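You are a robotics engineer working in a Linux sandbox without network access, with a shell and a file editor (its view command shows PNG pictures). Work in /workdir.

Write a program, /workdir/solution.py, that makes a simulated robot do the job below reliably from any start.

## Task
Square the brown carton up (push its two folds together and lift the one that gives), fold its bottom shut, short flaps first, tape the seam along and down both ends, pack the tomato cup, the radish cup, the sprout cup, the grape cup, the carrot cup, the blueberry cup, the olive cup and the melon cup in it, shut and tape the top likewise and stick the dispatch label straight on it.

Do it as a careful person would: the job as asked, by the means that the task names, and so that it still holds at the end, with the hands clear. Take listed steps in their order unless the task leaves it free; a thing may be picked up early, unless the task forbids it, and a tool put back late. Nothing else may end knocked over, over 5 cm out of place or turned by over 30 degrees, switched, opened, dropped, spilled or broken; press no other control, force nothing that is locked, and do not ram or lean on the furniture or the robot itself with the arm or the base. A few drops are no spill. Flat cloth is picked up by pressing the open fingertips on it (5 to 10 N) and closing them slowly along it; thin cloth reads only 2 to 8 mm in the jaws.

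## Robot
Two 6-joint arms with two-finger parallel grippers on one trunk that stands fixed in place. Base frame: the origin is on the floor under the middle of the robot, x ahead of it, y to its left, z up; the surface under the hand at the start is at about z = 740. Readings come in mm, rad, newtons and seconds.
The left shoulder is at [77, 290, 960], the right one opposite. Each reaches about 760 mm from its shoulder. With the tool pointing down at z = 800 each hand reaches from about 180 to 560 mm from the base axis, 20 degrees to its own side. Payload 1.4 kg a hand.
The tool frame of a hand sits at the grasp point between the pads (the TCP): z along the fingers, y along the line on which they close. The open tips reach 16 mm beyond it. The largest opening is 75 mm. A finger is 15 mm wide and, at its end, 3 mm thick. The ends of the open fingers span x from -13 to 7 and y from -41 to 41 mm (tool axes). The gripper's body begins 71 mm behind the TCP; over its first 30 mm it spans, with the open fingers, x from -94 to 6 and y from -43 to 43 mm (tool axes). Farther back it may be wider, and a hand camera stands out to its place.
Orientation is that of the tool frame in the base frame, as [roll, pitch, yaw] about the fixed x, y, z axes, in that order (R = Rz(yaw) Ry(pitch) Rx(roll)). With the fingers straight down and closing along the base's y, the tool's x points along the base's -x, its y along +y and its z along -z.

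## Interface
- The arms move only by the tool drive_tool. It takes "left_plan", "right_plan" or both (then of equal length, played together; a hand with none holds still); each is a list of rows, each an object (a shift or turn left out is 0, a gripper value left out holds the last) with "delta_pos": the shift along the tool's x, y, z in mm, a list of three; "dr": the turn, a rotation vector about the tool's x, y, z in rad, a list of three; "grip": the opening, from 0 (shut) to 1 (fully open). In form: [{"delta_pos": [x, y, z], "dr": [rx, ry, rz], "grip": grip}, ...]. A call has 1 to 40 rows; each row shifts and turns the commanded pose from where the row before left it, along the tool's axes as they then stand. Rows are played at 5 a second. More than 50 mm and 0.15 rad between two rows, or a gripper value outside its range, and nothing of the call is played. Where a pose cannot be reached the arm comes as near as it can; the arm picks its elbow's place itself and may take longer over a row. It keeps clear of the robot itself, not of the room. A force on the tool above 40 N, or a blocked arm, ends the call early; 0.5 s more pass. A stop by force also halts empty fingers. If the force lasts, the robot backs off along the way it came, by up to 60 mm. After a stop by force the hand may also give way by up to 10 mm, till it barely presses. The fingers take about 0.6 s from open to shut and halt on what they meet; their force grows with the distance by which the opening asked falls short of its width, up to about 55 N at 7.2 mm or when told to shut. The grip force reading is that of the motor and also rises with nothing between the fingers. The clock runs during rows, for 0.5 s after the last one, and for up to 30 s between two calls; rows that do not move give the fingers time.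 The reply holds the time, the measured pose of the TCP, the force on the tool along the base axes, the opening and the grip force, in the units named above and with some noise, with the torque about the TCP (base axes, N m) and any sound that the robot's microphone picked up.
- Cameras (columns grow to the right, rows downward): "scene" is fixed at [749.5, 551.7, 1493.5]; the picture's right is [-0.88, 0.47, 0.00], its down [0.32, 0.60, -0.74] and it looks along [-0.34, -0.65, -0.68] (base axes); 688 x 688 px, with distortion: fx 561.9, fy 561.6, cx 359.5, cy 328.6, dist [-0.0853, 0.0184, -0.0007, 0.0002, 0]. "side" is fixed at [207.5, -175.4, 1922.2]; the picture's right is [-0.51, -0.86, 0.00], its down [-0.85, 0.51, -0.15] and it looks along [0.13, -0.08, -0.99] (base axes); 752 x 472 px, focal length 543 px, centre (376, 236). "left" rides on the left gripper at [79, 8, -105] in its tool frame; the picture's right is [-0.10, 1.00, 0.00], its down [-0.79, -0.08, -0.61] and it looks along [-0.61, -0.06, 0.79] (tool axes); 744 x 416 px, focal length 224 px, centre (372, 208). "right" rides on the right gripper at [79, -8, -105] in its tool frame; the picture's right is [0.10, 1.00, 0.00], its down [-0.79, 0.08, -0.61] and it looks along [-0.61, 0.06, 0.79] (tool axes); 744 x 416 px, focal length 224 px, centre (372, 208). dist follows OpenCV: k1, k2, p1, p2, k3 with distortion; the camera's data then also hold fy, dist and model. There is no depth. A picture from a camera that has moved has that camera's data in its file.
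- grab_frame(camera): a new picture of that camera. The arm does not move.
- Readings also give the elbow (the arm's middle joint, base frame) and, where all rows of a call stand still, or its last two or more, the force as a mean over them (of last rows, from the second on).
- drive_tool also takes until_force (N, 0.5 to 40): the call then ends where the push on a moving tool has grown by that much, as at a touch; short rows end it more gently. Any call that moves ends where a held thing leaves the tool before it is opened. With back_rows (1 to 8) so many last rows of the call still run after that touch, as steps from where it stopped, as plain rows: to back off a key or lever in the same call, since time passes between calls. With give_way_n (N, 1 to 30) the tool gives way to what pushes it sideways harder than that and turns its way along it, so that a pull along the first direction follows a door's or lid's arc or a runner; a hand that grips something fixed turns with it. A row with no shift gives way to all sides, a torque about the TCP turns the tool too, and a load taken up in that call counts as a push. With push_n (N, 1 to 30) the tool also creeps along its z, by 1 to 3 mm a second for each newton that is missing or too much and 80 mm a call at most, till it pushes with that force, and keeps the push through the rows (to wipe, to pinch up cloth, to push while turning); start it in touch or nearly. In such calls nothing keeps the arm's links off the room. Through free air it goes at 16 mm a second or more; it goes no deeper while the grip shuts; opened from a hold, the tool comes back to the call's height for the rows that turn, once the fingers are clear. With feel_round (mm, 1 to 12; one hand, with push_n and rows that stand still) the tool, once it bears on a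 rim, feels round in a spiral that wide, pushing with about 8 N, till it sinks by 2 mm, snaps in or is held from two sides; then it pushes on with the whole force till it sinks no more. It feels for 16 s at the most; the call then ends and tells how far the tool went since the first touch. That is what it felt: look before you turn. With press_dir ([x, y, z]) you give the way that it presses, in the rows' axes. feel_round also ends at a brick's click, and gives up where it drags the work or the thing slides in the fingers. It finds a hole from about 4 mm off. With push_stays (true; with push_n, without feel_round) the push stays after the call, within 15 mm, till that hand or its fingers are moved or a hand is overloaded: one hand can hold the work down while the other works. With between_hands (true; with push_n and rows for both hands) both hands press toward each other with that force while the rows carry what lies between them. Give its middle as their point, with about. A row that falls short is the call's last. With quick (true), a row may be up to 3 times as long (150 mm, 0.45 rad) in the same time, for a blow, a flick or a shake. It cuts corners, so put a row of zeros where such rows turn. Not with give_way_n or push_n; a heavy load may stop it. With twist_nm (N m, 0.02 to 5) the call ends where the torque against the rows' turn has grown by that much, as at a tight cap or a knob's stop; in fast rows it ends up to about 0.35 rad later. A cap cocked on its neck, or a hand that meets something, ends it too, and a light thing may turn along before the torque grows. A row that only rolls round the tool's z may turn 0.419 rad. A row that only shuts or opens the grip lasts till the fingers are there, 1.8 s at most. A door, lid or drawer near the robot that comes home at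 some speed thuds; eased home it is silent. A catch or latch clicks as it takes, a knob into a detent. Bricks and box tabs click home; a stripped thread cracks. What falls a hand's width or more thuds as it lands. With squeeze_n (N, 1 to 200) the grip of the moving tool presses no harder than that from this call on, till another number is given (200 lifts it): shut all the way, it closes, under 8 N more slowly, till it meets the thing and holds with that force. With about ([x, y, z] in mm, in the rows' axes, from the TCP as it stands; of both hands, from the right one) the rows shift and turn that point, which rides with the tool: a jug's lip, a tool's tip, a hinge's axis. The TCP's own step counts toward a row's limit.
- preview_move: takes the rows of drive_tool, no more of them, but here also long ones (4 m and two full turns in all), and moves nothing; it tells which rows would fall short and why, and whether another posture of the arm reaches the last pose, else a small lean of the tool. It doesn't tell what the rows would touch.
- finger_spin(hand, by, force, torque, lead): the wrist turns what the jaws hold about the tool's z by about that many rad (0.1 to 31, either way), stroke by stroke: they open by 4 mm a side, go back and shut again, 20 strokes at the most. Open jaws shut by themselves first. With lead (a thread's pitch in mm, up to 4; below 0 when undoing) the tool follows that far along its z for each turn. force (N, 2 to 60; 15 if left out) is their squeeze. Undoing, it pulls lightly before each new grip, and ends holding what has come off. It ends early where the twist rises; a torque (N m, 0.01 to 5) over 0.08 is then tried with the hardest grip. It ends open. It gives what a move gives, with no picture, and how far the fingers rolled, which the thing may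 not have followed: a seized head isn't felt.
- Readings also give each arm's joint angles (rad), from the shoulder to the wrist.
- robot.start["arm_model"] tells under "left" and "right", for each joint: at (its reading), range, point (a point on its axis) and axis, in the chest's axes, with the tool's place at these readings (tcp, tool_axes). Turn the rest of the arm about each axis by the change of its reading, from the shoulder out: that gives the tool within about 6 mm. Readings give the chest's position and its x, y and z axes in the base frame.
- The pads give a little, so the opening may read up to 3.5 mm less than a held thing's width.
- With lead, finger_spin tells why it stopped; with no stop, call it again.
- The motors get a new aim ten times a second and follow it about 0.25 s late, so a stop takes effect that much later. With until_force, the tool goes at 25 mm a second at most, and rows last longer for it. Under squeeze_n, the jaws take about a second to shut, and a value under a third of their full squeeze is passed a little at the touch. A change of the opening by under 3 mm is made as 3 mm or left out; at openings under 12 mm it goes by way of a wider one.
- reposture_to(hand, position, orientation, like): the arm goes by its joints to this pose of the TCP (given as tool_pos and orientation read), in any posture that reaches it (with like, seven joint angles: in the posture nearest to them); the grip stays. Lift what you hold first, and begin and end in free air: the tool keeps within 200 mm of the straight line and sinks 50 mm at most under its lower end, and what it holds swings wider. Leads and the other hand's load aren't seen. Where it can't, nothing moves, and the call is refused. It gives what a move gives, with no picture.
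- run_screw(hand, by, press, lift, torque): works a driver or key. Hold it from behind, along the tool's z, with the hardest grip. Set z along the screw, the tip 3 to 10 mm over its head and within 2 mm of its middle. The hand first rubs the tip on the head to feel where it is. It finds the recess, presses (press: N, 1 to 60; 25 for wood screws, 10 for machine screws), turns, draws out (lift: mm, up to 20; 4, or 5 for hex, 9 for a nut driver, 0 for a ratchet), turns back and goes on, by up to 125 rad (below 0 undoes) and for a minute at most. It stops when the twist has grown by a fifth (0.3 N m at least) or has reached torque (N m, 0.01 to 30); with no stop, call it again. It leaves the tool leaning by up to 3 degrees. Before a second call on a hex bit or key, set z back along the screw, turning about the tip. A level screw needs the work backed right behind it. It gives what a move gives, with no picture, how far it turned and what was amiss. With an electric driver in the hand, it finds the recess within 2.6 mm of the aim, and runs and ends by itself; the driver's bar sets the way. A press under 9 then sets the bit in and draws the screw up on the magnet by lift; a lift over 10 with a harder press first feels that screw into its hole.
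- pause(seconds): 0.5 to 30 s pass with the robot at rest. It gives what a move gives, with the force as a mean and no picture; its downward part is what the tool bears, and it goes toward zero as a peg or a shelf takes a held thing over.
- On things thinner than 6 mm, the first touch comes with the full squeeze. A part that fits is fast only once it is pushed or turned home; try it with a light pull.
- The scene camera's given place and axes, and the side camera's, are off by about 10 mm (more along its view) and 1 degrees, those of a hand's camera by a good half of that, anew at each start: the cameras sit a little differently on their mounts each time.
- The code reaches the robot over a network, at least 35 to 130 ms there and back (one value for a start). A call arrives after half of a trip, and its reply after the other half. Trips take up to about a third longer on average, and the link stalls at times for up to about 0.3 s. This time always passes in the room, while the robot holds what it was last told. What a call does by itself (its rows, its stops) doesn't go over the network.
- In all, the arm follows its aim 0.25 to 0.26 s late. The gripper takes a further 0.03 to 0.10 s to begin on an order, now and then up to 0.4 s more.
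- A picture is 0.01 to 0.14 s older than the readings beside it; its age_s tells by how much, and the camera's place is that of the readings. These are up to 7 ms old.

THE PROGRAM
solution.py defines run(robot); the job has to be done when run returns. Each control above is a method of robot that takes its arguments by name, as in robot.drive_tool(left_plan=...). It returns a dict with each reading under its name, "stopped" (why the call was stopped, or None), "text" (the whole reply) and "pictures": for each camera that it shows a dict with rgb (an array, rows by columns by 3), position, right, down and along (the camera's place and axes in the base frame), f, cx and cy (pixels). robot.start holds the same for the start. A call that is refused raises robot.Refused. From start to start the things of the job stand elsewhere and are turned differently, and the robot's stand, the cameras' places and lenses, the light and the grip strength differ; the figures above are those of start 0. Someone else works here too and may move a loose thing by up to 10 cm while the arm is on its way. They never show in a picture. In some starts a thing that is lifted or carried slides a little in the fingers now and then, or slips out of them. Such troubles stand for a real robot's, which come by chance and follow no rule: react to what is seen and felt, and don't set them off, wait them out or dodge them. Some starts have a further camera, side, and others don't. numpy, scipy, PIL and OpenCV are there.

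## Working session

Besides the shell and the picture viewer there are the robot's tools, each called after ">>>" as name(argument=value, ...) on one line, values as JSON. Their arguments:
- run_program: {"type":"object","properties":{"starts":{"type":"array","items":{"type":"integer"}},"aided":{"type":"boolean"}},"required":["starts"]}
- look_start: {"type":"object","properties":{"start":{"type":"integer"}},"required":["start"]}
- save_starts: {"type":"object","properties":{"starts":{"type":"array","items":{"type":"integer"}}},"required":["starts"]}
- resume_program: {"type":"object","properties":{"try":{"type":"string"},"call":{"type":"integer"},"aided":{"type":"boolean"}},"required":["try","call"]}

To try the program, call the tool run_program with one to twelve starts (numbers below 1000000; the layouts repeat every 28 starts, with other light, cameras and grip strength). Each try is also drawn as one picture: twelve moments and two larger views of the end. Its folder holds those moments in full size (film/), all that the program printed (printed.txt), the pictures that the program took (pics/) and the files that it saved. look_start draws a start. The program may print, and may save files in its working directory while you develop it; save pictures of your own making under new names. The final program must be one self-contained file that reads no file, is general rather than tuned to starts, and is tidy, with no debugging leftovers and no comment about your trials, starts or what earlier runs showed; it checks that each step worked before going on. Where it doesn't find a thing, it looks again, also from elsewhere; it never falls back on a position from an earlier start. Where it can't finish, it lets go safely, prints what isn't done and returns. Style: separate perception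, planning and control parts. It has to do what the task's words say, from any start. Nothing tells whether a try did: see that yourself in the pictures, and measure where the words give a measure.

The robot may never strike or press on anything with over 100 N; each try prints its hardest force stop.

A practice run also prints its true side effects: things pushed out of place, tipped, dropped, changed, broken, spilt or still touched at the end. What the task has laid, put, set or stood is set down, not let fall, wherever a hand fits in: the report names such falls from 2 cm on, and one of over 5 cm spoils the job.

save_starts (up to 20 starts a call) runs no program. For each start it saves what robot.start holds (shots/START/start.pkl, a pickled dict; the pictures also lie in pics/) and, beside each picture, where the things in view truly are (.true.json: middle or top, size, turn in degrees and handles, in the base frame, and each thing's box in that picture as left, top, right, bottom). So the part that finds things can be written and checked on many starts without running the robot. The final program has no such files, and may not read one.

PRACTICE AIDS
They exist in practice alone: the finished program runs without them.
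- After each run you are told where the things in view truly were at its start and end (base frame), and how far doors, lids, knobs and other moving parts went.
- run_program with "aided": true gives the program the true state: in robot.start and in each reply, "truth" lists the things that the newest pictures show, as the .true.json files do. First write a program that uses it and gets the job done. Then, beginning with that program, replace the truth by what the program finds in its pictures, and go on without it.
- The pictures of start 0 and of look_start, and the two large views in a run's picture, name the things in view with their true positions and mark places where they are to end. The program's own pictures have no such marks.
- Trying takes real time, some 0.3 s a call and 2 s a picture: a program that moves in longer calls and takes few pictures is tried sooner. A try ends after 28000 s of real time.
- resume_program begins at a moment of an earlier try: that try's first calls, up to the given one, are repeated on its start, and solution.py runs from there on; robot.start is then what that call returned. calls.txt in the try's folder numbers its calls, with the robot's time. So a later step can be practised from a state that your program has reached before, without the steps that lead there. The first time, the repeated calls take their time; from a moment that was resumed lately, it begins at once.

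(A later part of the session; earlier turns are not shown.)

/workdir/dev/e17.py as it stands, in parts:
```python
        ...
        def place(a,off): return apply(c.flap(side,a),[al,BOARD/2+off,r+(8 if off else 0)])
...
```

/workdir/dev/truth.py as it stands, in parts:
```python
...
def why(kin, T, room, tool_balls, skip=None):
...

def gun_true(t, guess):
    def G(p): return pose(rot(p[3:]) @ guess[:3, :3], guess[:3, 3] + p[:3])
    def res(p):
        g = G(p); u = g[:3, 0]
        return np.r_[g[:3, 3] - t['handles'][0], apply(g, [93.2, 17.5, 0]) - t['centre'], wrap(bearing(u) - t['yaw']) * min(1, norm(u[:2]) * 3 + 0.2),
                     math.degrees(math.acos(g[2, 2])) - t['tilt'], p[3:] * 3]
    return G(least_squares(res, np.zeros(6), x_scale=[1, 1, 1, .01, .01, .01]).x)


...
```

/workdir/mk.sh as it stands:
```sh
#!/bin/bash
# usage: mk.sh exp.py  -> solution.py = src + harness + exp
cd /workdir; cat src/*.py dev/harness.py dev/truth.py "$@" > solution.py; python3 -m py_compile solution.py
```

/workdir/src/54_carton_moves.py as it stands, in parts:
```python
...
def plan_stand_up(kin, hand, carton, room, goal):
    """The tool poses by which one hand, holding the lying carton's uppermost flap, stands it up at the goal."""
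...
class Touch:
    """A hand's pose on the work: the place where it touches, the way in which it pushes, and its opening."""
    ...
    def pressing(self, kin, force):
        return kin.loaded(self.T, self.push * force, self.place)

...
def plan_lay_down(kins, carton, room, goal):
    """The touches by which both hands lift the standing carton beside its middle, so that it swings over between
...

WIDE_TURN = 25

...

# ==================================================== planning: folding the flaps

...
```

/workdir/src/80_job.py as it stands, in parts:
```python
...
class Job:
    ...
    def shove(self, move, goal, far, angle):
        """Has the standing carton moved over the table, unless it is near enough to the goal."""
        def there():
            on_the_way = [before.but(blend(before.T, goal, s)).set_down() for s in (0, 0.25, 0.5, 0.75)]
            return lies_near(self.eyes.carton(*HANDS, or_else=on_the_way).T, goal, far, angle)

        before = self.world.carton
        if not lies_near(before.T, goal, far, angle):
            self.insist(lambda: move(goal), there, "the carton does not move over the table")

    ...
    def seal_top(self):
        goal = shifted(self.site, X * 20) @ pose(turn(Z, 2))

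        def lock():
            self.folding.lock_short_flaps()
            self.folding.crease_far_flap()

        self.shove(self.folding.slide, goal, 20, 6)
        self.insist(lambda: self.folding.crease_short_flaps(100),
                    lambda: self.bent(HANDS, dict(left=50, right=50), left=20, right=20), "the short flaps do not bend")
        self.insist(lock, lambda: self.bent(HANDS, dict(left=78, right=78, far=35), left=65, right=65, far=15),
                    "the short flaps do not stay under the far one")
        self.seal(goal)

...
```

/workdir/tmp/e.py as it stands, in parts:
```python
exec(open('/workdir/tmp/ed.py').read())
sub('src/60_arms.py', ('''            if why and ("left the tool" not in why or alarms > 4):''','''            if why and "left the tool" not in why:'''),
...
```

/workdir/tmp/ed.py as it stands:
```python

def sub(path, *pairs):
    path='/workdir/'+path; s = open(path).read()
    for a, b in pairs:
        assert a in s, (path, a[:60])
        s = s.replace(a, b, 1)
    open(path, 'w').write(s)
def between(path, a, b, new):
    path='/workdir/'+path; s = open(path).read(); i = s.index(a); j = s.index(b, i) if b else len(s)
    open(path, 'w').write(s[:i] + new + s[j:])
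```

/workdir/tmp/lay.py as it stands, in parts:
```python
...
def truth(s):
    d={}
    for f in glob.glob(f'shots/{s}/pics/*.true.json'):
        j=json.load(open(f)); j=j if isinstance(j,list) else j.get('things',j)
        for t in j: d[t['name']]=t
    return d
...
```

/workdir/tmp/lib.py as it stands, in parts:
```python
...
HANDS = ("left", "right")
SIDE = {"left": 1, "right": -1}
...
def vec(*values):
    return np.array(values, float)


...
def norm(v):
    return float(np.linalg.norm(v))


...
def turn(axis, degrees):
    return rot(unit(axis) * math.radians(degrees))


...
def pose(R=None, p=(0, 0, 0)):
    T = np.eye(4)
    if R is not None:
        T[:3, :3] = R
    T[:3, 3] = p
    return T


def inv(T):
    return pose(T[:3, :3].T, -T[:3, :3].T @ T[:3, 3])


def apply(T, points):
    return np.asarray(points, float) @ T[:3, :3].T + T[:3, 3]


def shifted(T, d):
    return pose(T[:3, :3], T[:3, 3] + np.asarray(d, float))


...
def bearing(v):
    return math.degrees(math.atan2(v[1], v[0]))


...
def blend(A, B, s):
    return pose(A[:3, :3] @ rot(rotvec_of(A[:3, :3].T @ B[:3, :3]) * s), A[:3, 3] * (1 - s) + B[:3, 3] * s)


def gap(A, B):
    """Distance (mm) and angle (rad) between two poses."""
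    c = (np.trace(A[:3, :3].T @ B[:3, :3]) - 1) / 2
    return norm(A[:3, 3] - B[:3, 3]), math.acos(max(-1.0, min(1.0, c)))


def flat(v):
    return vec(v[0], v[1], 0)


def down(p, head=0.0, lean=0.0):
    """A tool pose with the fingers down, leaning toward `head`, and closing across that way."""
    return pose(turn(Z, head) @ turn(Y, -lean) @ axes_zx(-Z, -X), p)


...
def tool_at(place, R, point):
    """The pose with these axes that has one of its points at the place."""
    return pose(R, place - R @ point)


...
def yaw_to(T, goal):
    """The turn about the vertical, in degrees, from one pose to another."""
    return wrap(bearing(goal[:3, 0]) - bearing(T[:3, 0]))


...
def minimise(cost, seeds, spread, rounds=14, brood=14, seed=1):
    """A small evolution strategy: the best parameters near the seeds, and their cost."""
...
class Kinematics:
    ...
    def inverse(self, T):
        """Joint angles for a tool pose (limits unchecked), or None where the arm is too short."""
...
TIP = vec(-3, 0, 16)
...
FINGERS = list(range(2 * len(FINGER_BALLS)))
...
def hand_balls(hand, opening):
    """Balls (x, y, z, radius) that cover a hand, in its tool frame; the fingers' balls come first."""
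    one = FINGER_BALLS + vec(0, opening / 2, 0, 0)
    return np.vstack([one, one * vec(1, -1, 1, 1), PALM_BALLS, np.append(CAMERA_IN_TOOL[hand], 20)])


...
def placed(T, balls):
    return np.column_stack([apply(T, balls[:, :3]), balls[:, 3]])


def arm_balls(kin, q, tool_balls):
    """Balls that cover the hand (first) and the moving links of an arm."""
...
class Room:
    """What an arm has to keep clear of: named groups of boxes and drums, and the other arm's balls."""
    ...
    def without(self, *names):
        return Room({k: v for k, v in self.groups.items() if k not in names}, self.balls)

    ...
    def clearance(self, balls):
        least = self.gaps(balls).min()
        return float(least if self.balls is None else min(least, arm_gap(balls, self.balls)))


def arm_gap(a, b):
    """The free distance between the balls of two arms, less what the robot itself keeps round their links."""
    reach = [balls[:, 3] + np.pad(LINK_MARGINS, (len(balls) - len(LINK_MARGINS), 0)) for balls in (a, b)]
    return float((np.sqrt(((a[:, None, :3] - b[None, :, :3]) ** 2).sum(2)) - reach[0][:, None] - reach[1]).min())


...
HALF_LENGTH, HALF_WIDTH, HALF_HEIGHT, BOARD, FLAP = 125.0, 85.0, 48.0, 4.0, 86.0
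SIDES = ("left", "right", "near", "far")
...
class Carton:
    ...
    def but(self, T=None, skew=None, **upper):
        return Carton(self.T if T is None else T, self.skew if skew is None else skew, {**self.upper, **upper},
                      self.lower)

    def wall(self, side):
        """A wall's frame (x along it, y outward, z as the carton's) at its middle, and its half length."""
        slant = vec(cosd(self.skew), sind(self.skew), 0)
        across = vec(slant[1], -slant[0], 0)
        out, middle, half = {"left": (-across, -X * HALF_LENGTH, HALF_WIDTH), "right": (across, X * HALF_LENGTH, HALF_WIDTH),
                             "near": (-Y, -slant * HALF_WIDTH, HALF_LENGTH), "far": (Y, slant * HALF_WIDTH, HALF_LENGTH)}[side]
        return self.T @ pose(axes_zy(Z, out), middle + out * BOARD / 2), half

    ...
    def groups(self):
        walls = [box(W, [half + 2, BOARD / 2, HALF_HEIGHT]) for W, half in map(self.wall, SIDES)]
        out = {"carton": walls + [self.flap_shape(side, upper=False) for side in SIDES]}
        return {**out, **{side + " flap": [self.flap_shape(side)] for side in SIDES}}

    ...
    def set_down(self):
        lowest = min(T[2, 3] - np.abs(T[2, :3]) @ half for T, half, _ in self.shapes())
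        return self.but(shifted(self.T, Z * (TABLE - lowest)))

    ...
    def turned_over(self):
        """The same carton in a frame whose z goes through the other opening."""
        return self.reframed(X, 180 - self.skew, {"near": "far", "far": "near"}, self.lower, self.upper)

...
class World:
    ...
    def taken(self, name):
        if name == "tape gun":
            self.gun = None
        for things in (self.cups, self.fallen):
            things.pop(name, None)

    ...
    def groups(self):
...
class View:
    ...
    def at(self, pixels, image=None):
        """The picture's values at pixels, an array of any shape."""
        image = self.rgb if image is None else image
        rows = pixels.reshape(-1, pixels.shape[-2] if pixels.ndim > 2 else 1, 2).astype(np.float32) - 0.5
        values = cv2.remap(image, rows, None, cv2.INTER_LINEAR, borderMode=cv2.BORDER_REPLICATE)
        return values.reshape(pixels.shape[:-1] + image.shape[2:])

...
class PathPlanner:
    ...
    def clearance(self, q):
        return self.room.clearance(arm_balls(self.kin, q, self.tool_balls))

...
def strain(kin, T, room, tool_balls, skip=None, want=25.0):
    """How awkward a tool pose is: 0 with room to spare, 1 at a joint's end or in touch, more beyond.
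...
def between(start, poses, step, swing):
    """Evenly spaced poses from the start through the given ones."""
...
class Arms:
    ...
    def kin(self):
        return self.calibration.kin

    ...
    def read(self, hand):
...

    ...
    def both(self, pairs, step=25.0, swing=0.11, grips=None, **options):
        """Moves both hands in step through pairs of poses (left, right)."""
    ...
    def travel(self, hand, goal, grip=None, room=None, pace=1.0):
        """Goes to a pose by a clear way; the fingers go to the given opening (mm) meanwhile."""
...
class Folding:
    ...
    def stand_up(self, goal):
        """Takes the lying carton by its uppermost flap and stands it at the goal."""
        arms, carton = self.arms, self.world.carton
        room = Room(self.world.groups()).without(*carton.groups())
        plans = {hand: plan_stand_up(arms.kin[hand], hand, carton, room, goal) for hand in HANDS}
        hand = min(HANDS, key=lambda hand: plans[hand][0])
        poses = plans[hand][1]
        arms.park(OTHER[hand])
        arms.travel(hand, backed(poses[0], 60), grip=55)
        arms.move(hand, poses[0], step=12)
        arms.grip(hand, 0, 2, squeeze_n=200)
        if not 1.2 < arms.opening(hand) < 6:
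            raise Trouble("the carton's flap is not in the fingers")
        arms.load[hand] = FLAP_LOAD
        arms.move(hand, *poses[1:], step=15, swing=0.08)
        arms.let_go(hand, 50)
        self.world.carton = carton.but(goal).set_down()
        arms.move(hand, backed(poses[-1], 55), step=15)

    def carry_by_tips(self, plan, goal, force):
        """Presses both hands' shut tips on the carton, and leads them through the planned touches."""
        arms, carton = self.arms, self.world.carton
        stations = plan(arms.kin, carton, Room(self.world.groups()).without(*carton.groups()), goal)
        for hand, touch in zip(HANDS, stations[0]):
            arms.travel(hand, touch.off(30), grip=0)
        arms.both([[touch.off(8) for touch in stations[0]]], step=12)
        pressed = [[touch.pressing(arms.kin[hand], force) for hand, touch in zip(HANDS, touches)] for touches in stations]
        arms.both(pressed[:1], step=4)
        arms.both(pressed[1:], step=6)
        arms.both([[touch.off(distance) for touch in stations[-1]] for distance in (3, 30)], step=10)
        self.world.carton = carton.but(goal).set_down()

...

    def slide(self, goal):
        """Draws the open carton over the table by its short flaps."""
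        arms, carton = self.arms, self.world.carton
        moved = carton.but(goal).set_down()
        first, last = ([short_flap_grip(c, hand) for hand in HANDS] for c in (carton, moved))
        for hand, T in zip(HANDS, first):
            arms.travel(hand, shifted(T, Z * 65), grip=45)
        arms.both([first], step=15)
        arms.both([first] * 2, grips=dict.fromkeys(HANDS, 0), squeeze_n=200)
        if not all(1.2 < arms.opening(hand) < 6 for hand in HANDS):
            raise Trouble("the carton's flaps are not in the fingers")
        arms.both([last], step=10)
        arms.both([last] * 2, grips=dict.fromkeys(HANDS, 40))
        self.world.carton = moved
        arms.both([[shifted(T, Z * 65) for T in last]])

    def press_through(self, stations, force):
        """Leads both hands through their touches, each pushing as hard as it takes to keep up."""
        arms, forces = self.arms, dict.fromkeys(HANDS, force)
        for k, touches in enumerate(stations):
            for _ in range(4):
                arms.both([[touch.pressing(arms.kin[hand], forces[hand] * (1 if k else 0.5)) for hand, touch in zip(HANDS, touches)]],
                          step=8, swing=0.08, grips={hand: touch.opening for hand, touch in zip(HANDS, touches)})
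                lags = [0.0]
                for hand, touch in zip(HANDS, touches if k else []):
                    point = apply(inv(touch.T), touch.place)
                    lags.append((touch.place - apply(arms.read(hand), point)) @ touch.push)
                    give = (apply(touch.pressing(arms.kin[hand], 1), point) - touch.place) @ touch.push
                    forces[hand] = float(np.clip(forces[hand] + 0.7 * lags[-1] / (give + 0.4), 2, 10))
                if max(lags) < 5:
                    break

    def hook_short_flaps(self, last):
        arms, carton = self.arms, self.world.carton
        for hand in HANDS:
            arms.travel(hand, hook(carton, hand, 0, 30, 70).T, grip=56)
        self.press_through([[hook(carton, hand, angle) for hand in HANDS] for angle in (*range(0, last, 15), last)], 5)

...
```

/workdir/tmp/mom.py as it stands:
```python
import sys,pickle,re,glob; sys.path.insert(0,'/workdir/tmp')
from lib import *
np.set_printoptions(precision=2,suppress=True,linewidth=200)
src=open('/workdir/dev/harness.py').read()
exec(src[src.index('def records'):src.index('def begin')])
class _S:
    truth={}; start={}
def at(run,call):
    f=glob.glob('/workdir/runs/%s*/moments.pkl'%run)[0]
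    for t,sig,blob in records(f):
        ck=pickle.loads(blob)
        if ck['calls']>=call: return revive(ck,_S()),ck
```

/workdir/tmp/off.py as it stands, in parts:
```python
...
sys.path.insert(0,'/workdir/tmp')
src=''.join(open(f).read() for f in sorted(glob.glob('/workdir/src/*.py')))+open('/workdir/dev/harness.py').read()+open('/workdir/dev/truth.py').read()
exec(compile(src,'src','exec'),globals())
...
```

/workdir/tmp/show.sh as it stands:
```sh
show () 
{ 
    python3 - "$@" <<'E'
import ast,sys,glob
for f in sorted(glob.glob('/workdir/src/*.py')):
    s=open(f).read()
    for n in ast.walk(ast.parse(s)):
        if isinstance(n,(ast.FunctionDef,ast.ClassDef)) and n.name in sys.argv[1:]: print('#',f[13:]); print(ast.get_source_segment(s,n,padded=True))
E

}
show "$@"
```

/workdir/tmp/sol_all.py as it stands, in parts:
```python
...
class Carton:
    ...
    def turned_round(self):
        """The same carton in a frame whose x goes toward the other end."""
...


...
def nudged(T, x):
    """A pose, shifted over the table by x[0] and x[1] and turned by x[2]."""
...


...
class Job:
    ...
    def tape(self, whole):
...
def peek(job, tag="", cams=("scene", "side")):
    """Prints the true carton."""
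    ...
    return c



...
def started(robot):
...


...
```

```bash
cd /workdir && cat src/30_body.py && bash tmp/show.sh down tool_at strain minimise yaw_to lies_near nudged
```

```text
# ======================================================= models: the robot

TABLE = 740.0
TIP = vec(-3, 0, 16)
FULL_OPENING = 75.0
CAMERA_IN_TOOL = {"left": vec(79, 8, -105), "right": vec(79, -8, -105)}
FINGER_BALLS = np.array([[-3, 1, 12, 4.5], [-5, 2, 3, 9], [-5, 4, -12, 11], [-24, 3, -14, 9], [-6, 8, -32, 13],
                         [-27, 7, -34, 12], [-48, 5, -36, 10], [-6, 15, -58, 16], [-34, 15, -58, 16],
                         [-60, 14, -58, 16], [-83, 14, -62, 16]], float)
FINGERTIPS = [0, 1, len(FINGER_BALLS), len(FINGER_BALLS) + 1]
FINGER_ENDS = [k + n for n in (0, len(FINGER_BALLS)) for k in range(4)]
FINGERS = list(range(2 * len(FINGER_BALLS)))
PALM_BALLS = np.array([[-12, 26, -84, 20], [-12, -26, -84, 20], [-76, 26, -84, 20], [-76, -26, -84, 20],
                       [-44, 18, -92, 28], [-44, -18, -92, 28], [-44, 0, -128, 35], [-44, 0, -166, 36],
                       [12, 0, -98, 14], [38, 0, -101, 9], [57, 0, -103, 9]], float)
LINK_MARGINS = vec(10, 10, 10, 10, 16, 28, 28, 28, 8, 8, 8)


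def box(T, half):
    return T, np.asarray(half, float), False


def drum(T, radius, half_height):
    return T, vec(radius, radius, half_height), True


def hand_balls(hand, opening):
    """Balls (x, y, z, radius) that cover a hand, in its tool frame; the fingers' balls come first."""
    one = FINGER_BALLS + vec(0, opening / 2, 0, 0)
    return np.vstack([one, one * vec(1, -1, 1, 1), PALM_BALLS, np.append(CAMERA_IN_TOOL[hand], 20)])


def close_hand(hand, opening):
    """Like hand_balls, for tight places: the fingers as points on their edges."""
    edges = [np.linspace([x0, y0, 16, 0], [x1, y1, -57, 0], 11) for x0, x1 in ((-12, -96), (-5, -45), (2, 5))
             for y0, y1 in ((0, 0), (3.5, 27))]
    one = np.vstack(edges) + vec(0, opening / 2, 0, 0)
    return np.vstack([one, one * vec(1, -1, 1, 1), hand_balls(hand, opening)[len(FINGERS):]])


def placed(T, balls):
    return np.column_stack([apply(T, balls[:, :3]), balls[:, 3]])


def arm_balls(kin, q, tool_balls):
    """Balls that cover the hand (first) and the moving links of an arm."""
    links = kin.chain(q)
    shoulder, elbow, pitch = (apply(links[k], kin.points[k + 1]) for k in range(3))
    wrist = apply(links[3], kin.wrist0)
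    motor = wrist + 1.4 * (apply(links[3], kin.points[4]) - wrist)
    along = unit(pitch - elbow)
    knee = elbow + 14 * along + 56 * cross(along, links[0][:3, :3] @ kin.side0)
    centres = [motor, (motor + pitch) / 2] + [pitch + (knee - pitch) * s for s in (0, 0.2, 0.4, 0.6, 0.8, 1)] \
        + [elbow + (shoulder - elbow) * s for s in (0, 0.15, 0.3)]
    radii = [36, 36, 42, 38, 38, 42, 48, 48, 48, 42, 42]
    return np.vstack([placed(links[-1] @ kin.tool0, tool_balls), np.column_stack([centres, radii])])


class Room:
    """What an arm has to keep clear of: named groups of boxes and drums, and the other arm's balls."""

    def __init__(self, groups, balls=None):
        self.groups = groups
        shapes = [s for group in groups.values() for s in group]
        self.names = [name for name, group in groups.items() for _ in group]
        self.axes = np.array([s[0][:3, :3] for s in shapes])
        self.offsets = np.einsum("sj,sjk->sk", np.array([s[0][:3, 3] for s in shapes]), self.axes)[:, None]
        self.halves = np.array([s[1] for s in shapes])[:, None]
        self.round = np.array([s[2] for s in shapes])
        self.balls = balls

    def without(self, *names):
        return Room({k: v for k, v in self.groups.items() if k not in names}, self.balls)

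    def plus(self, **groups):
        return Room({**self.groups, **groups}, self.balls)

    def gaps(self, balls):
        """The free distance from each shape (rows) to each ball (columns)."""
        local = np.abs(balls[:, :3] @ self.axes - self.offsets)
        local[self.round, :, 0] = np.hypot(local[self.round, :, 0], local[self.round, :, 1])
        local[self.round, :, 1] = 0
        out = local - self.halves
        return np.sqrt((np.maximum(out, 0) ** 2).sum(2)) + np.minimum(out.max(2), 0) - balls[:, 3]

    def clearance(self, balls):
        least = self.gaps(balls).min()
        return float(least if self.balls is None else min(least, arm_gap(balls, self.balls)))


def arm_gap(a, b):
    """The free distance between the balls of two arms, less what the robot itself keeps round their links."""
    reach = [balls[:, 3] + np.pad(LINK_MARGINS, (len(balls) - len(LINK_MARGINS), 0)) for balls in (a, b)]
    return float((np.sqrt(((a[:, None, :3] - b[None, :, :3]) ** 2).sum(2)) - reach[0][:, None] - reach[1]).min())


def screened(eye, points, balls):
    """Which points the balls hide from an eye."""
    rays, centres = np.asarray(points, float).reshape(-1, 3) - eye, balls[:, :3] - eye
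    lengths = np.linalg.norm(rays, axis=1)[:, None]
    along = rays @ centres.T / lengths
    aside = (centres ** 2).sum(1) - along ** 2
    return ((along > 0) & (along < lengths) & (aside < balls[:, 3] ** 2)).any(1).reshape(np.shape(points)[:-1])


FIXED_SHAPES = {
    "table": [box(pose(None, [0, 0, TABLE - 100]), [3000, 3000, 100])],
    "robot": [box(pose(None, [35, 0, 830]), [136, 438, 42]), drum(pose(None, [-60, 0, 1200]), 70, 400),
              box(pose(None, [0, 0, 1450]), [170, 120, 110])]
    + [drum(pose(None, [65, 300 * side, 932]), 62, 73) for side in (1, -1)],
}
# 10_geometry.py
def down(p, head=0.0, lean=0.0):
    """A tool pose with the fingers down, leaning toward `head`, and closing across that way."""
    return pose(turn(Z, head) @ turn(Y, -lean) @ axes_zx(-Z, -X), p)
# 10_geometry.py
def tool_at(place, R, point):
    """The pose with these axes that has one of its points at the place."""
    return pose(R, place - R @ point)
# 10_geometry.py
def yaw_to(T, goal):
    """The turn about the vertical, in degrees, from one pose to another."""
    return wrap(bearing(goal[:3, 0]) - bearing(T[:3, 0]))
# 10_geometry.py
def lies_near(T, goal, far, angle):
    """Whether a thing on the table is within so many mm and degrees of a place."""
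    return norm(flat(T[:3, 3] - goal[:3, 3])) < far and abs(yaw_to(T, goal)) < angle
# 10_geometry.py
def minimise(cost, seeds, spread, rounds=14, brood=14, seed=1):
    """A small evolution strategy: the best parameters near the seeds, and their cost."""
    random = np.random.default_rng(seed)
    spread = np.asarray(spread, float)
    pool = sorted(((cost(np.asarray(s, float)), k, np.asarray(s, float)) for k, s in enumerate(seeds)))
    for k in range(rounds):
        parents = pool[:max(1, 4 - 4 * k // rounds)]
        scale = 0.85 ** (k * 14 / rounds)
        for j in range(brood):
            child = parents[j % len(parents)][2] + random.normal(0, 1, len(spread)) * spread * scale
            pool.append((cost(child), len(seeds) + k * brood + j, child))
        pool = sorted(pool)[:4]
    return pool[0][2], pool[0][0]
# 44_outlines.py
def nudged(T, x):
    """A pose, shifted over the table by x[0] and x[1] and turned by x[2]."""
    return pose(turn(Z, x[2]) @ T[:3, :3], T[:3, 3] + vec(x[0], x[1], 0))
# 50_paths.py
def strain(kin, T, room, tool_balls, skip=None, want=25.0):
    """How awkward a tool pose is: 0 with room to spare, 1 at a joint's end or in touch, more beyond.
    The balls that `skip` picks may touch. Also gives the arm's balls."""
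    q = kin.inverse(T)
    if q is None:
        return 6 + norm(T[:3, 3] - kin.base) / 200, None
    balls = arm_balls(kin, q, tool_balls)
    tested = balls if skip is None else np.delete(balls, skip, 0)
    return max(0.0, 1 - kin.margin(q) / 0.35, 1 - room.clearance(tested) / want), balls
```

```bash
cd /workdir && cat > tmp/e1.py <<'EOF'
exec(open('/workdir/tmp/ed.py').read())
between('src/54_carton_moves.py', 'WIDE_TURN = 25', '# ==================================================== planning: folding the flaps', '''def wall_push(carton, hand, side, end, head, lean, roll):
    """The shut fingers on a wall, toward one of its ends. Also gives by how much their tip stands off the wall, as
    it does where their side meets the wall's upper edge."""
    W, half = carton.wall(side)
    spot = apply(W, [end * (half - 24), BOARD / 2, HALF_HEIGHT - 22])
    T = tool_at(spot, down(spot, head, lean)[:3, :3] @ turn(Z, roll), TIP)
    points = apply(inv(W) @ T, FINGER_EDGES)
    nearest = min(points[points[:, 2] < HALF_HEIGHT + 3], key=lambda point: point[1])
    off = BOARD / 2 - nearest[1]
    return Touch(shifted(T, W[:3, 1] * off), apply(W, nearest + Y * off), -W[:3, 1], 0.0), off


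def next_shove(carton, goal):
    """The pose to which the standing carton is pushed next on its way to the goal, and for each hand the wall and
    the end of it. Fingers slide on the walls, so each kind of shove leaves one way of moving out."""
    swing, aside = yaw_to(carton.T, goal), (goal[:3, 3] - carton.T[:3, 3]) @ carton.T[:3, 0]
    if abs(swing) > 25:
        walls = {hand: max(SIDES, key=lambda side: carton.but(goal).wall(side)[0][1, 1] * SIDE[hand]) for hand in HANDS}
        return goal, {hand: (walls[hand], -np.sign(swing)) for hand in HANDS}
    if abs(aside) > 15:
        return shifted(carton.T, carton.T[:3, 0] * aside), {hand: (hand, 0) for hand in HANDS}
    ahead = {hand: apply(inv(carton.T) @ goal, -X * SIDE[hand] * HALF_LENGTH)[1] > 0 for hand in HANDS}
    return shifted(goal, -goal[:3, 0] * aside), {hand: ("near", SIDE[hand]) if ahead[hand] else ("far", -SIDE[hand]) for hand in HANDS}


def plan_steering(kins, carton, room, goal, spots):
    """The touches by which the hands, each at its spot on a wall, push the standing carton to the goal."""
    far, angle = gap(carton.T, carton.but(goal).set_down().T)
    path = [carton.but(blend(carton.T, goal, s)).set_down() for s in np.linspace(0, 1, 3 if far + 140 * angle < 70 else 7)]
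    tested = [0, len(path) // 3, 2 * len(path) // 3, len(path) - 1]
    bodies = {k: Room(path[k].groups()) for k in tested}

    def pushes(hand, p, stages):
        return {k: wall_push(path[k], hand, *spots[hand], *(p[:3] + (p[3:] - p[:3]) * k / (len(path) - 1))) for k in stages}

    def trouble(hand, p):
        balls, values = hand_balls(hand, 0), []
        for k, (touch, off) in pushes(hand, p, bodies).items():
            T = touch.off(25 if k in (0, len(path) - 1) else 0)
            values += [strain(kins[hand], T, room, balls, want=35)[0], (off - 6) / 16,
                       1 - bodies[k].clearance(placed(touch.T, balls[len(FINGERS):])) / 25]
        return max(values) + 0.5 * np.mean(np.maximum(values, 0)) + norm(p[:3] - p[3:]) / 600

    def best(hand):
        seeds = [(-SIDE[hand] * head, lean, roll) * 2 for head in (0, 30, 60, 90, 120) for lean in (15, 40, 70) for roll in (-60, 0, 60)]
        p, _ = minimise(lambda p: trouble(hand, p), seeds, (15, 8, 20) * 2)
        return [touch for touch, _ in pushes(hand, p, range(len(path))).values()]

    return list(zip(*map(best, HANDS)))


''')
sub('src/54_carton_moves.py', ("def wall_push(carton, hand, side,", "def wall_push(carton, side,"), ("wall_push(path[k], hand, *spots", "wall_push(path[k], *spots"))
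sub('src/30_body.py', ('''    edges = [np.linspace([x0, y0, 16, 0], [x1, y1, -57, 0], 11) for x0, x1 in ((-12, -96), (-5, -45), (2, 5))
             for y0, y1 in ((0, 0), (3.5, 27))]
    one = np.vstack(edges) + vec(0, opening / 2, 0, 0)
''', '''    one = np.pad(FINGER_EDGES + Y * opening / 2, ((0, 0), (0, 1)))
'''), ('''FINGERTIPS = [''', '''FINGER_EDGES = np.vstack([np.linspace([x0, y0, 16], [x1, y1, -57], 11) for x0, x1 in ((-12, -96), (-5, -45), (2, 5))
                          for y0, y1 in ((0, 0), (3.5, 27))])
FINGERTIPS = ['''))
sub('src/54_carton_moves.py', ("points = apply(inv(W) @ T, FINGER_EDGES)", "points = apply(inv(W) @ T, np.vstack([FINGER_EDGES, FINGER_EDGES * [1, -1, 1]]))"))
between('src/74_carton_work.py', '    def carry_by_tips(self', '    def slide(self', '''    def room_round_carton(self):
        return Room(self.world.groups()).without(*self.world.carton.groups())

    def come_to(self, touches):
        for hand, touch in zip(HANDS, touches):
            self.arms.travel(hand, touch.off(25), grip=0)
        self.arms.both([[touch.off(8) for touch in touches]], step=12)

    def come_off(self, touches):
        self.arms.both([[touch.off(distance) for touch in touches] for distance in (3, 25)], step=10)

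    def lay_down(self, goal):
        """Takes the standing carton between both hands' shut tips, and lays it on its far wall."""
        arms, carton = self.arms, self.world.carton
        stations = plan_lay_down(arms.kin, carton, self.room_round_carton(), goal)
        pressed = [[touch.pressing(arms.kin[hand], 6) for hand, touch in zip(HANDS, touches)] for touches in stations]
        self.come_to(stations[0])
        arms.both(pressed[:1], step=4)
        arms.both(pressed[1:], step=6)
        self.come_off(stations[-1])
        self.world.carton = carton.but(goal).set_down().turned_over()

    def steer(self, goal):
        """Pushes the standing carton over the table, toward the goal."""
        carton = self.world.carton
        goal, spots = next_shove(carton, goal)
        stations = plan_steering(self.arms.kin, carton, self.room_round_carton(), goal, spots)
        self.come_to(stations[0])
        self.press_through(stations, 1.2, 3)
        self.come_off(stations[-1])
        self.world.carton = carton.but(goal).set_down()

''')
sub('src/74_carton_work.py', ('''        room = Room(self.world.groups()).without(*carton.groups())
        plans = {hand: plan_stand_up(arms.kin[hand], hand, carton, room, goal) for hand in HANDS}''', '''        plans = {hand: plan_stand_up(arms.kin[hand], hand, carton, self.room_round_carton(), goal) for hand in HANDS}'''),
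 ("def press_through(self, stations, force):", "def press_through(self, stations, force, within):"),
 ("/ (give + 0.4), 2, 10))\n                if max(lags) < 5:", "/ (give + 0.4), 0.4 * force, 10))\n                if max(lags) < within:"),
 ("(*range(0, last, 15), last)], 5)", "(*range(0, last, 15), last)], 5, 5)"))
sub('src/80_job.py', ('''there, "the carton does not move over the table")''', '''there, "the carton does not move over the table", tries=4)'''))
EOF
python3 tmp/e1.py && cat src/*.py > tmp/lib.py && cat > tmp/t1.py <<'EOF'
import sys,time; sys.path.insert(0,'/workdir/tmp')
from mom import *
src=open('/workdir/dev/truth.py').read(); exec(src[src.index('def why'):src.index('def gun_true')])
def test(run,call,goals):
    job,ck=at(run,call); w=job.world; c=w.carton
    for name,start,goal in goals(job,c):
        c1=c.but(start).set_down(); w.carton=c1
        g,spots=next_shove(c1,goal); t=time.time()
        st=plan_steering(job.arms.kin,c1,job.folding.room_round_carton(),g,spots)
        print(name,c1.T[:3,3].round(),round(bearing(c1.T[:3,0])),spots,len(st),'%.1fs'%(time.time()-t))
        for k,h in enumerate(HANDS):
            out=[]
            for n in (0,-1):
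                w.carton=c1 if n==0 else c1.but(g).set_down(); tc=st[n][k]
                out.append('%s z.push %.2f %s'%(tc.place.round(),tc.T[:3,2]@tc.push,why(job.arms.kin[h],tc.off(25),Room(w.groups()),hand_balls(h,0))))
            print('   ',h[0],' | '.join(out))
        gaps=[arm_gap(*[arm_balls(job.arms.kin[h],job.arms.kin[h].inverse(tc.T),hand_balls(h,0)) for h,tc in zip(HANDS,s)]) for s in st]
        print('    arm gap',round(min(gaps)))
def P(x,y,a): return pose(turn(Z,a),[x,y,800])
def goals(job,c):
    s=P(430,-82,-86) if c.T[2,3]<830 else P(410,-82,-88); x=s[0,3]
    return [('1',P(x+13,-91,92),s@pose(turn(Z,64))),('1far',P(x+30,-75,95),s@pose(turn(Z,64))),('2',P(x-10,-80,-22),s),('trim',P(x+22,-82,-72),s),('back',P(x+35,-82,-91),s),('fwd',P(x-25,-82,-98),s),('side',P(x,-50,-88),s)]
test('115_start293',890,goals); test('115_start290',285,goals)
EOF
python3 tmp/t1.py
```

```text
1 [443. -91. 792.] 92 {'left': ('far', np.float64(1.0)), 'right': ('near', np.float64(1.0))} 7 0.8s
    l [349.  39. 842.] z.push 0.16 j2 0.76 olive/b11 10 | [558. -38. 835.] z.push 0.51 j2 0.51 carton/b14 30
    r [ 536. -202.  836.] z.push -0.22 j2 0.30 carton/b13 21 | [ 313. -131.  841.] z.push 0.05 j2 0.85 carton/b2 22
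    arm gap 138
1far [460. -75. 792.] 95 {'left': ('far', np.float64(1.0)), 'right': ('near', np.float64(1.0))} 7 0.8s
    l [361.  36. 838.] z.push 0.39 j5 0.25 olive/b0 11 | [557. -37. 841.] z.push -0.03 j2 0.45 carton/b13 23
    r [ 557. -161.  837.] z.push -0.18 j2 0.26 carton/b13 20 | [ 295. -123.  839.] z.push 0.04 j2 0.79 carton/b2 22
    arm gap 83
2 [420. -80. 792.] -22 {'left': ('left', np.float64(1.0)), 'right': ('right', np.float64(1.0))} 7 0.8s
    l [330.  40. 837.] z.push 0.26 j5 0.72 olive/b11 25 | [476.  50. 841.] z.push 0.14 j3 0.77 tomato/b0 10
    r [ 516. -186.  842.] z.push 0.04 j3 0.55 carton/b13 22 | [ 375. -215.  820.] z.push 0.42 j3 0.97 carton/b1 26
    arm gap 223
trim [452. -82. 792.] -72 {'left': ('near', 1), 'right': ('far', 1)} 3 0.6s
    l [334.  -5. 841.] z.push 0.20 j3 0.88 grape/b0 15 | [334.  15. 841.] z.push 0.22 j3 0.91 olive/b0 14
    r [ 570. -158.  842.] z.push -0.39 j2 0.14 carton/b4 20 | [ 526. -183.  839.] z.push -0.27 j2 0.60 carton/b2 22
    arm gap 80
back [465. -82. 792.] -91 {'left': ('far', -1), 'right': ('far', 1)} 3 0.5s
    l [556.  21. 838.] z.push -0.30 j2 0.24 carton/b15 20 | [510.  51. 841.] z.push -0.18 j2 0.77 carton/b15 22
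    r [ 552. -198.  842.] z.push -0.23 j2 0.24 carton/b2 22 | [ 529. -216.  842.] z.push -0.19 j2 0.43 carton/b2 22
    arm gap 193
fwd [405. -82. 792.] -98 {'left': ('far', -1), 'right': ('near', -1)} 3 0.5s
    l [508.  10. 839.] z.push -0.18 j2 0.24 carton/b13 22 | [510.  44. 838.] z.push -0.18 j2 0.34 carton/b2 22
    r [ 302. -175.  842.] z.push 0.28 j2 0.55 carton/b12 23 | [ 347. -167.  836.] z.push 0.30 j2 0.62 carton/b12 23
    arm gap 164
side [430. -50. 792.] -88 {'left': ('left', 0), 'right': ('right', 0)} 3 0.6s
    l [417.  79. 841.] z.push 0.23 j3 0.79 tomato/b0 7 | [418.  47. 841.] z.push 0.23 j3 0.78 carrot/b11 11
    r [ 432. -179.  818.] z.push 0.31 j2 0.73 carton/b1 25 | [ 433. -211.  818.] z.push 0.31 j2 0.74 carton/b1 25
    arm gap 245
1 [423. -91. 874.] 92 {'left': ('far', np.float64(1.0)), 'right': ('near', np.float64(1.0))} 7 0.8s
    l [331.   6. 919.] z.push 0.34 j2 0.39 carton/b1 24 | [537. -41. 908.] z.push 0.60 j4 0.90 carton/b12 27
    r [ 516. -210.  920.] z.push -0.17 j3 0.25 carton/b2 22 | [ 289. -126.  905.] z.push 0.67 j2 0.54 carton/b0 28
    arm gap 199
1far [440. -75. 874.] 95 {'left': ('far', np.float64(1.0)), 'right': ('near', np.float64(1.0))} 7 0.7s
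    l [343.  14. 919.] z.push 0.29 j2 0.54 carton/b1 23 | [536. -41. 908.] z.push 0.62 j4 0.87 carton/b12 27
    r [ 539. -181.  922.] z.push -0.25 j2 0.20 carton/b15 21 | [ 288. -125.  906.] z.push 0.74 j2 0.42 carton/b0 28
    arm gap 207
2 [400. -80. 874.] -22 {'left': ('left', np.float64(1.0)), 'right': ('right', np.float64(1.0))} 7 0.8s
    l [303.  28. 919.] z.push 0.33 j2 0.39 carton/b1 23 | [470.  51. 908.] z.push 0.94 j4 0.37 carton/b0 27
    r [ 490. -207.  922.] z.push -0.01 j3 0.33 carton/b13 22 | [ 349. -215.  924.] z.push 0.29 j3 0.60 carton/b1 24
    arm gap 260
trim [432. -82. 874.] -72 {'left': ('near', 1), 'right': ('far', 1)} 3 0.6s
    l [319. -23. 905.] z.push 0.61 j3 0.80 carton/b0 26 | [318.   0. 905.] z.push 0.64 j3 0.85 carton/b1 28
    r [ 550. -159.  925.] z.push -0.21 j2 0.09 carton/b4 21 | [ 501. -152.  923.] z.push -0.07 j3 0.11 carton/b2 21
    arm gap 46
back [445. -82. 874.] -91 {'left': ('far', -1), 'right': ('far', 1)} 3 0.5s
    l [537.  91. 917.] z.push -0.01 j4 0.30 carton/b13 24 | [495.  47. 922.] z.push 0.08 j2 0.37 carton/b13 25
    r [ 532. -195.  924.] z.push -0.20 j2 0.24 carton/b2 22 | [ 502. -180.  922.] z.push -0.14 j3 0.30 carton/b2 23
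    arm gap 196
fwd [385. -82. 874.] -98 {'left': ('near', 1), 'right': ('near', -1)} 3 0.6s
    l [310.  20. 905.] z.push 0.60 j2 0.74 carton/b1 25 | [318.  15. 900.] z.push 0.55 j2 0.83 carton/b1 25
    r [ 282. -177.  900.] z.push 0.50 j2 0.39 carton/b12 25 | [ 325. -184.  905.] z.push 0.54 j2 0.43 carton/b12 25
    arm gap 62
side [410. -50. 874.] -88 {'left': ('left', 0), 'right': ('right', 0)} 3 0.6s
    l [402.  79. 900.] z.push 0.36 j2 0.78 carton/b12 25 | [403.  47. 900.] z.push 0.36 j2 0.83 carton/b12 25
    r [ 412. -179.  900.] z.push 0.29 j2 0.77 carton/b1 25 | [ 413. -211.  900.] z.push 0.29 j2 0.79 carton/b1 25
    arm gap 227
```

```bash
cd /workdir && cat > tmp/e1.py <<'EOF'
exec(open('/workdir/tmp/ed.py').read())
between('src/54_carton_moves.py', 'def wall_push', 'def next_shove', '''def wall_push(carton, side, end, head, lean, roll):
    """The shut fingers on a wall, toward one of its ends; their side may meet its upper edge. Also gives how far
    their tip then is from where they touch, across the wall and along it."""
    W, half = carton.wall(side)
    spot = vec(end * (half - 24), BOARD / 2, HALF_HEIGHT - 22)
    T = tool_at(apply(W, spot), down(W[:3, 3], head, lean)[:3, :3] @ turn(Z, roll), TIP)
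    points = apply(inv(W) @ T, np.vstack([FINGER_EDGES, FINGER_EDGES * [1, -1, 1]]))
    nearest = min(points[points[:, 2] < HALF_HEIGHT + 3], key=lambda point: point[1])
    off = flat(spot - nearest) * [0.5, 1, 0]
    return Touch(shifted(T, W[:3, :3] @ off), apply(W, nearest + off), -W[:3, 1], 0.0), norm(off)


''')
sub('src/80_job.py', ('''        self.shove(self.folding.slide, goal, 20, 6)
''', '''        for name in self.world.packed:
            self.world.taken(name)
        self.shove(self.folding.slide, goal, 20, 6)
'''))
EOF
python3 tmp/e1.py && cat src/*.py > tmp/lib.py && sed -i 's/w=job.world; c=w.carton/w=job.world; c=w.carton; [w.taken(n) for n in w.packed]/' tmp/t1.py && python3 tmp/t1.py | grep -v "^    arm gap [0-9][0-9][0-9]" | cut -c1-130; grep -n "packed" src/*.py
```

```text
1 [443. -91. 792.] 92 {'left': ('far', np.float64(1.0)), 'right': ('near', np.float64(1.0))} 7 0.7s
    l [350.   8. 837.] z.push 0.30 j2 0.39 carton/b1 24 | [558. -38. 826.] z.push 0.64 j4 0.80 carton/b12 28
    r [ 535. -186.  839.] z.push -0.21 j2 0.23 carton/b13 21 | [ 299. -125.  840.] z.push 0.08 j2 0.74 carton/b2 23
1far [460. -75. 792.] 95 {'left': ('far', np.float64(1.0)), 'right': ('near', np.float64(1.0))} 7 0.7s
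    l [362.  19. 837.] z.push 0.32 j2 0.37 carton/b1 23 | [558. -38. 826.] z.push 0.61 j4 0.85 carton/b12 27
    r [ 557. -165.  837.] z.push -0.17 j2 0.17 carton/b13 20 | [ 299. -125.  839.] z.push 0.02 j2 0.78 carton/b2 22
2 [420. -80. 792.] -22 {'left': ('left', np.float64(1.0)), 'right': ('right', np.float64(1.0))} 7 0.7s
    l [324.  27. 815.] z.push 0.36 j2 0.46 carton/b1 23 | [482.  50. 826.] z.push 0.82 j4 0.61 carton/b0 29
    r [ 516. -186.  842.] z.push 0.05 j3 0.55 carton/b2 23 | [ 377. -214.  819.] z.push 0.27 j3 0.96 carton/b1 25
trim [452. -82. 792.] -72 {'left': ('near', 1), 'right': ('far', 1)} 3 0.5s
    l [335. -11. 818.] z.push 0.43 j2 0.82 carton/b1 26 | [334.   9. 818.] z.push 0.53 j2 0.71 carton/b1 25
    r [ 569. -153.  842.] z.push -0.38 j2 0.12 carton/b4 22 | [ 527. -187.  843.] z.push -0.35 j2 0.72 carton/b2 21
back [465. -82. 792.] -91 {'left': ('far', -1), 'right': ('far', 1)} 3 0.5s
    l [556.  12. 843.] z.push -0.48 j2 0.23 carton/b4 18 | [512.  28. 842.] z.push -0.37 j2 0.55 carton/b4 21
    r [ 552. -183.  838.] z.push -0.16 j2 0.29 carton/b13 21 | [ 526. -177.  838.] z.push -0.17 j2 0.35 carton/b13 23
    arm gap 79
fwd [405. -82. 792.] -98 {'left': ('far', -1), 'right': ('near', -1)} 3 0.5s
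    l [507.   6. 838.] z.push -0.26 j2 0.30 carton/b13 22 | [512.  25. 837.] z.push -0.13 j2 0.16 carton/b4 23
    r [ 303. -171.  818.] z.push 0.31 j2 0.48 carton/b12 22 | [ 348. -187.  821.] z.push 0.34 j2 0.52 carton/b12 22
side [430. -50. 792.] -88 {'left': ('left', 0), 'right': ('right', 0)} 3 0.5s
    l [424.  79. 818.] z.push 0.34 j2 0.74 carton/b12 25 | [425.  47. 818.] z.push 0.34 j2 0.80 carton/b12 25
    r [ 433. -179.  818.] z.push 0.31 j2 0.73 carton/b1 25 | [ 434. -211.  818.] z.push 0.31 j2 0.75 carton/b1 25
1 [423. -91. 874.] 92 {'left': ('far', np.float64(1.0)), 'right': ('near', np.float64(1.0))} 7 0.8s
    l [331.   5. 919.] z.push 0.38 j2 0.39 carton/b1 24 | [535. -40. 919.] z.push 0.56 j4 0.97 carton/b12 26
    r [ 515. -184.  920.] z.push -0.12 j3 0.21 carton/b13 21 | [ 281. -122.  923.] z.push 0.11 j3 0.66 carton/b2 24
1far [440. -75. 874.] 95 {'left': ('far', np.float64(1.0)), 'right': ('near', np.float64(1.0))} 7 0.7s
    l [343.  16. 919.] z.push 0.34 j2 0.40 carton/b1 24 | [535. -40. 919.] z.push 0.56 j4 0.97 carton/b12 26
    r [ 537. -165.  921.] z.push -0.28 j2 0.24 carton/b2 22 | [ 283. -123.  918.] z.push 0.60 j5 0.64 carton/b12 31
2 [400. -80. 874.] -22 {'left': ('left', np.float64(1.0)), 'right': ('right', np.float64(1.0))} 7 0.8s
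    l [302.  27. 919.] z.push 0.33 j2 0.39 carton/b1 23 | [468.  51. 908.] z.push 0.94 j4 0.37 carton/b0 27
    r [ 499. -185.  924.] z.push -0.05 j3 0.41 carton/b13 22 | [ 352. -215.  901.] z.push 0.35 j3 0.72 carton/b1 24
trim [432. -82. 874.] -72 {'left': ('near', 1), 'right': ('far', 1)} 3 0.6s
    l [316. -14. 900.] z.push 0.43 j2 0.97 carton/b1 26 | [318.   9. 900.] z.push 0.55 j2 0.85 carton/b1 25
    r [ 547. -147.  918.] z.push -0.38 j2 0.20 carton/b4 20 | [ 503. -184.  920.] z.push -0.21 j3 0.39 carton/b2 23
back [445. -82. 874.] -91 {'left': ('far', -1), 'right': ('far', 1)} 3 0.5s
    l [536.  30. 924.] z.push -0.07 j2 0.17 carton/b15 22 | [495.  31. 920.] z.push 0.00 j2 0.55 carton/b13 23
    r [ 532. -178.  920.] z.push -0.28 j2 0.27 carton/b13 20 | [ 503. -182.  920.] z.push -0.22 j3 0.27 carton/b13 21
fwd [385. -82. 874.] -98 {'left': ('near', 1), 'right': ('near', -1)} 3 0.6s
    l [310.  24. 905.] z.push 0.60 j2 0.73 carton/b1 25 | [318.  13. 900.] z.push 0.55 j2 0.84 carton/b1 25
    r [ 282. -174.  900.] z.push 0.50 j2 0.40 carton/b12 25 | [ 325. -188.  905.] z.push 0.54 j2 0.43 carton/b12 25
    arm gap 56
side [410. -50. 874.] -88 {'left': ('left', 0), 'right': ('right', 0)} 3 0.6s
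    l [404.  79. 900.] z.push 0.36 j2 0.78 carton/b12 25 | [405.  47. 900.] z.push 0.36 j2 0.84 carton/b12 25
    r [ 413. -179.  900.] z.push 0.29 j2 0.78 carton/b1 25 | [ 415. -211.  900.] z.push 0.29 j2 0.80 carton/b1 25
src/35_things.py:138:        self.table, self.packed, self.fallen = None, [], {}
src/54_carton_moves.py:293:    """The shapes that the carton passes through from lying flat to being packed, and balls for the hands that open it."""
src/70_eyes.py:100:            standing = name in world.cups and name not in world.packed and name not in world.fallen
src/70_eyes.py:201:        lids = {name: locate_lid(view, name, world.cups[name] + Z * CUP_HEIGHT, 30) for name in world.packed}
src/72_handling.py:125:        world.packed.append(name)
src/80_job.py:175:            if name not in self.world.packed:
src/80_job.py:185:        for name in self.world.packed:
```

```bash
cd /workdir && cat > dev/x10.py <<'EOF'


def run(robot):
    spy, job, last = started(robot)
    top = last == "pack"
    site = shifted(job.site, X * 20) @ pose(turn(Z, 2)) if top else job.site
    w = job.world
    for n in w.packed: w.taken(n)
    if abs(yaw_to(w.carton.T, site)) < 90: w.carton = w.carton.turned_round()
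    job.shove(job.folding.steer, site @ pose(turn(Z, 64)), 30, 15); peek(job, "mid %d" % spy.calls)
    job.shove(job.folding.steer, site, 18, 5); peek(job, "end %d" % spy.calls)
    for d in ([25, 0, 8], [0, 0, 0], [-20, 25, -8], [0, 0, 0]):
        job.shove(job.folding.steer, nudged(site, d), 12, 4); peek(job, "%s %d" % (d, spy.calls))
    job.tape(False)
    print("taped")
EOF
./mk.sh dev/x10.py; for s in 290 292 293; do grep -B3 -m1 -n "carry_by_tips:2648" <(awk '/===== seal_top/{k=1} k' runs/115_start$s*/trace.txt) | cut -c1-60; done; grep -B8 -m1 "carry_by_tips:2648" runs/115_start290*/trace.txt | cut -c1-60
```

```text
206-850 1742.2 hand_view:2170   R[ 454 -302  915] e[-5 -4  4
207-851 1742.2 look right ltf=90 lw=90 rtf=90 ftf=90 btf=90 
208-      tape_cover [1.0, 1.0]
209:852 1746.5 carry_by_tips:2648 L[314  11 832] e[4 2 2] a1
287-874 1791.1 hand_view:2170   R[ 431 -283  921] e[ 0 -2  3
288-875 1791.1 look right ltf=90 lw=90 ftf=90 rtf=90 btf=90 
289-      tape_cover [0.87, 1.0]
290:876 1794.9 carry_by_tips:2648 L[314  13 830] e[ 0 -4  2]
      find_lids ol[0 3]
      find_lids ol[-1  2] gr[-1  3] bl[-2  4] to[-2  2] ca[-
      find_lids ca[-2  3] to[-2  3] gr[-1  3] bl[-2  3] ol[-
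      fit_carton 0.98 at [410. -78. 874.] yaw -88 pitch 0 ro
            true at [407. -80. 874.] yaw -89 pitch 0 roll 0 
259 545.5 hand_view:2170   R[ 368 -261  997] e[-1 -1  1] a0 
260 545.5 look right rbf=94 rw=91 fbf=90 lbf=92 bbf=90 ([321
      tape_cover [1.0, 1.0]
261 549.5 carry_by_tips:2648 L[279  31 907] e[0 0 0] a1 F[0 
```

>>> resume_program(try="115_start290", call=260, aided=true)

```text
start 290: the program ran to its end; ended at 873 s after 170 calls; force stops 0; side effects: none; picture: runs/116_start290/film.png
truly, at the start (base frame, mm): tomato cup middle [374.0, 297.0, 770.0], turned 28.0 degrees; brown carton inside top [443.0, 65.0, 828.0], turned -90.0 degrees; radish cup middle [534.0, -580.0, 770.0], turned 1.0 degrees; sprout cup middle [373.0, 399.0, 770.0], turned 3.0 degrees; grape cup middle [672.0, 159.0, 770.0], turned 95.0 degrees; carrot cup middle [452.0, 387.0, 770.0], turned 155.0 degrees; blueberry cup middle [649.0, 358.0, 770.0], turned -7.0 degrees; olive cup middle [700.0, 28.0, 770.0], turned -163.0 degrees; melon cup middle [806.0, 327.0, 770.0], turned -148.0 degrees; dispatch label middle [560.0, -475.0, 815.0], turned -90.0 degrees; brown carton back bottom flap middle [394.0, -105.0, 752.0], turned to 0.0 degrees (shut 90.0, open 0.0); brown carton left bottom flap middle [398.0, 105.0, 749.0], turned to 0.0 degrees (shut 90.0, open 0.0); brown carton right bottom flap middle [398.0, -145.0, 745.0], turned to -0.0 degrees (shut 90.0, open 0.0); brown carton front bottom flap middle [394.0, 65.0, 742.0], turned to 0.0 degrees (shut 90.0, open 0.0); brown carton left wall middle [485.0, 105.0, 749.0], turned to 2.0 degrees (shut 90.0, open 0.0); brown carton back wall middle [485.0, -105.0, 752.0], turned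 to 178.0 degrees (shut 90.0, open 0.0)
truly, at the end (base frame, mm): brown carton middle [501.0, -83.0, 874.0], turned 91.0 degrees; tomato cup middle [374.0, 297.0, 770.0], turned 28.0 degrees; brown carton inside top [414.0, -85.0, 916.0], turned 91.0 degrees; radish cup middle [534.0, -580.0, 770.0], turned 1.0 degrees; sprout cup middle [373.0, 399.0, 770.0], turned 3.0 degrees; grape cup middle [672.0, 159.0, 770.0], turned 95.0 degrees; carrot cup middle [452.0, 387.0, 770.0], turned 155.0 degrees; blueberry cup middle [649.0, 358.0, 770.0], turned -7.0 degrees; olive cup middle [700.0, 28.0, 770.0], turned -163.0 degrees; melon cup middle [806.0, 327.0, 770.0], turned -148.0 degrees; dispatch label middle [560.0, -475.0, 815.0], turned -90.0 degrees; brown carton left bottom flap middle [415.0, -171.0, 917.0], turned to 91.4 degrees (shut 90.0, open 0.0); brown carton left wall middle [417.0, -215.0, 874.0], turned to 91.7 degrees (shut 90.0, open 0.0); brown carton back bottom flap middle [371.0, -91.0, 922.0], turned to 90.3 degrees (shut 90.0, open 0.0); brown carton right bottom flap middle [413.0, -4.0, 916.0], turned to 93.1 degrees (shut 90.0, open 0.0); brown carton front bottom flap middle [458.0, -84.0, 922.0], turned to 90.2 degrees (shut 90.0, open 0.0)
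truly, parts that move: brown carton back bottom flap turns from 90 (shut) to 0 (open) degrees: 0 at the start, -10.5 to 90.4 on the way, 90.3 at the end; brown carton left bottom flap turns from 90 (shut) to 0 (open) degrees: 0 at the start, 0 to 151.5 on the way, 91.4 at the end; brown carton right bottom flap turns from 90 (shut) to 0 (open) degrees: -0 at the start, -0 to 154.9 on the way, 93.1 at the end; brown carton front bottom flap turns from 90 (shut) to 0 (open) degrees: 0 at the start, -1.8 to 90.5 on the way, 90.2 at the end; brown carton left wall turns from 90 (shut) to 0 (open) degrees: 2 at the start, 2 to 120.9 on the way, 91.7 at the end; brown carton back wall turns from 90 (shut) to 0 (open) degrees: 178 at the start, 45 to 178 on the way, 88.4 at the end; brown carton right wall turns from 90 (shut) to 0 (open) degrees: 2 at the start, 2 to 135 on the way, 91.7 at the end; brown carton left top flap turns from 90 (shut) to 0 (open) degrees: 0 at the start, 0 to 2.5 on the way, 1 at the end
resumed at 260 off 1.5
   mid 277 at [411. -83. 874.] yaw -24 pitch -0 roll 0 skew 92 up [94, 91, 90, 90] low [0, 0, 0, 0]
   end 296 at [404. -83. 874.] yaw -87 pitch -0 roll -0 skew 91 up [94, 92, 90, 90] low [0, 0, 0, 0]
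   [25, 0, 8] 311 at [434. -86. 874.] yaw -80 pitch -0 roll -0 skew 92 up [93, 92, 90, 90] low [0, 0, 0, 0]
   [0, 0, 0] 326 at [406. -87. 874.] yaw -85 pitch -0 roll 0 skew 92 up [93, 92, 90, 90] low [0, 0, 0, 0]
   [-20, 25, -8] 354 at [387. -56. 874.] yaw -98 pitch 0 roll -0 skew 92 up [93, 92, 90, 90] low [0, 0, 0, 0]
   [0, 0, 0] 382 at [410. -85. 874.] yaw -89 pitch -0 roll -0 skew 92 up [93, 92, 90, 90] low [0, 0, 0, 0]
taped
```

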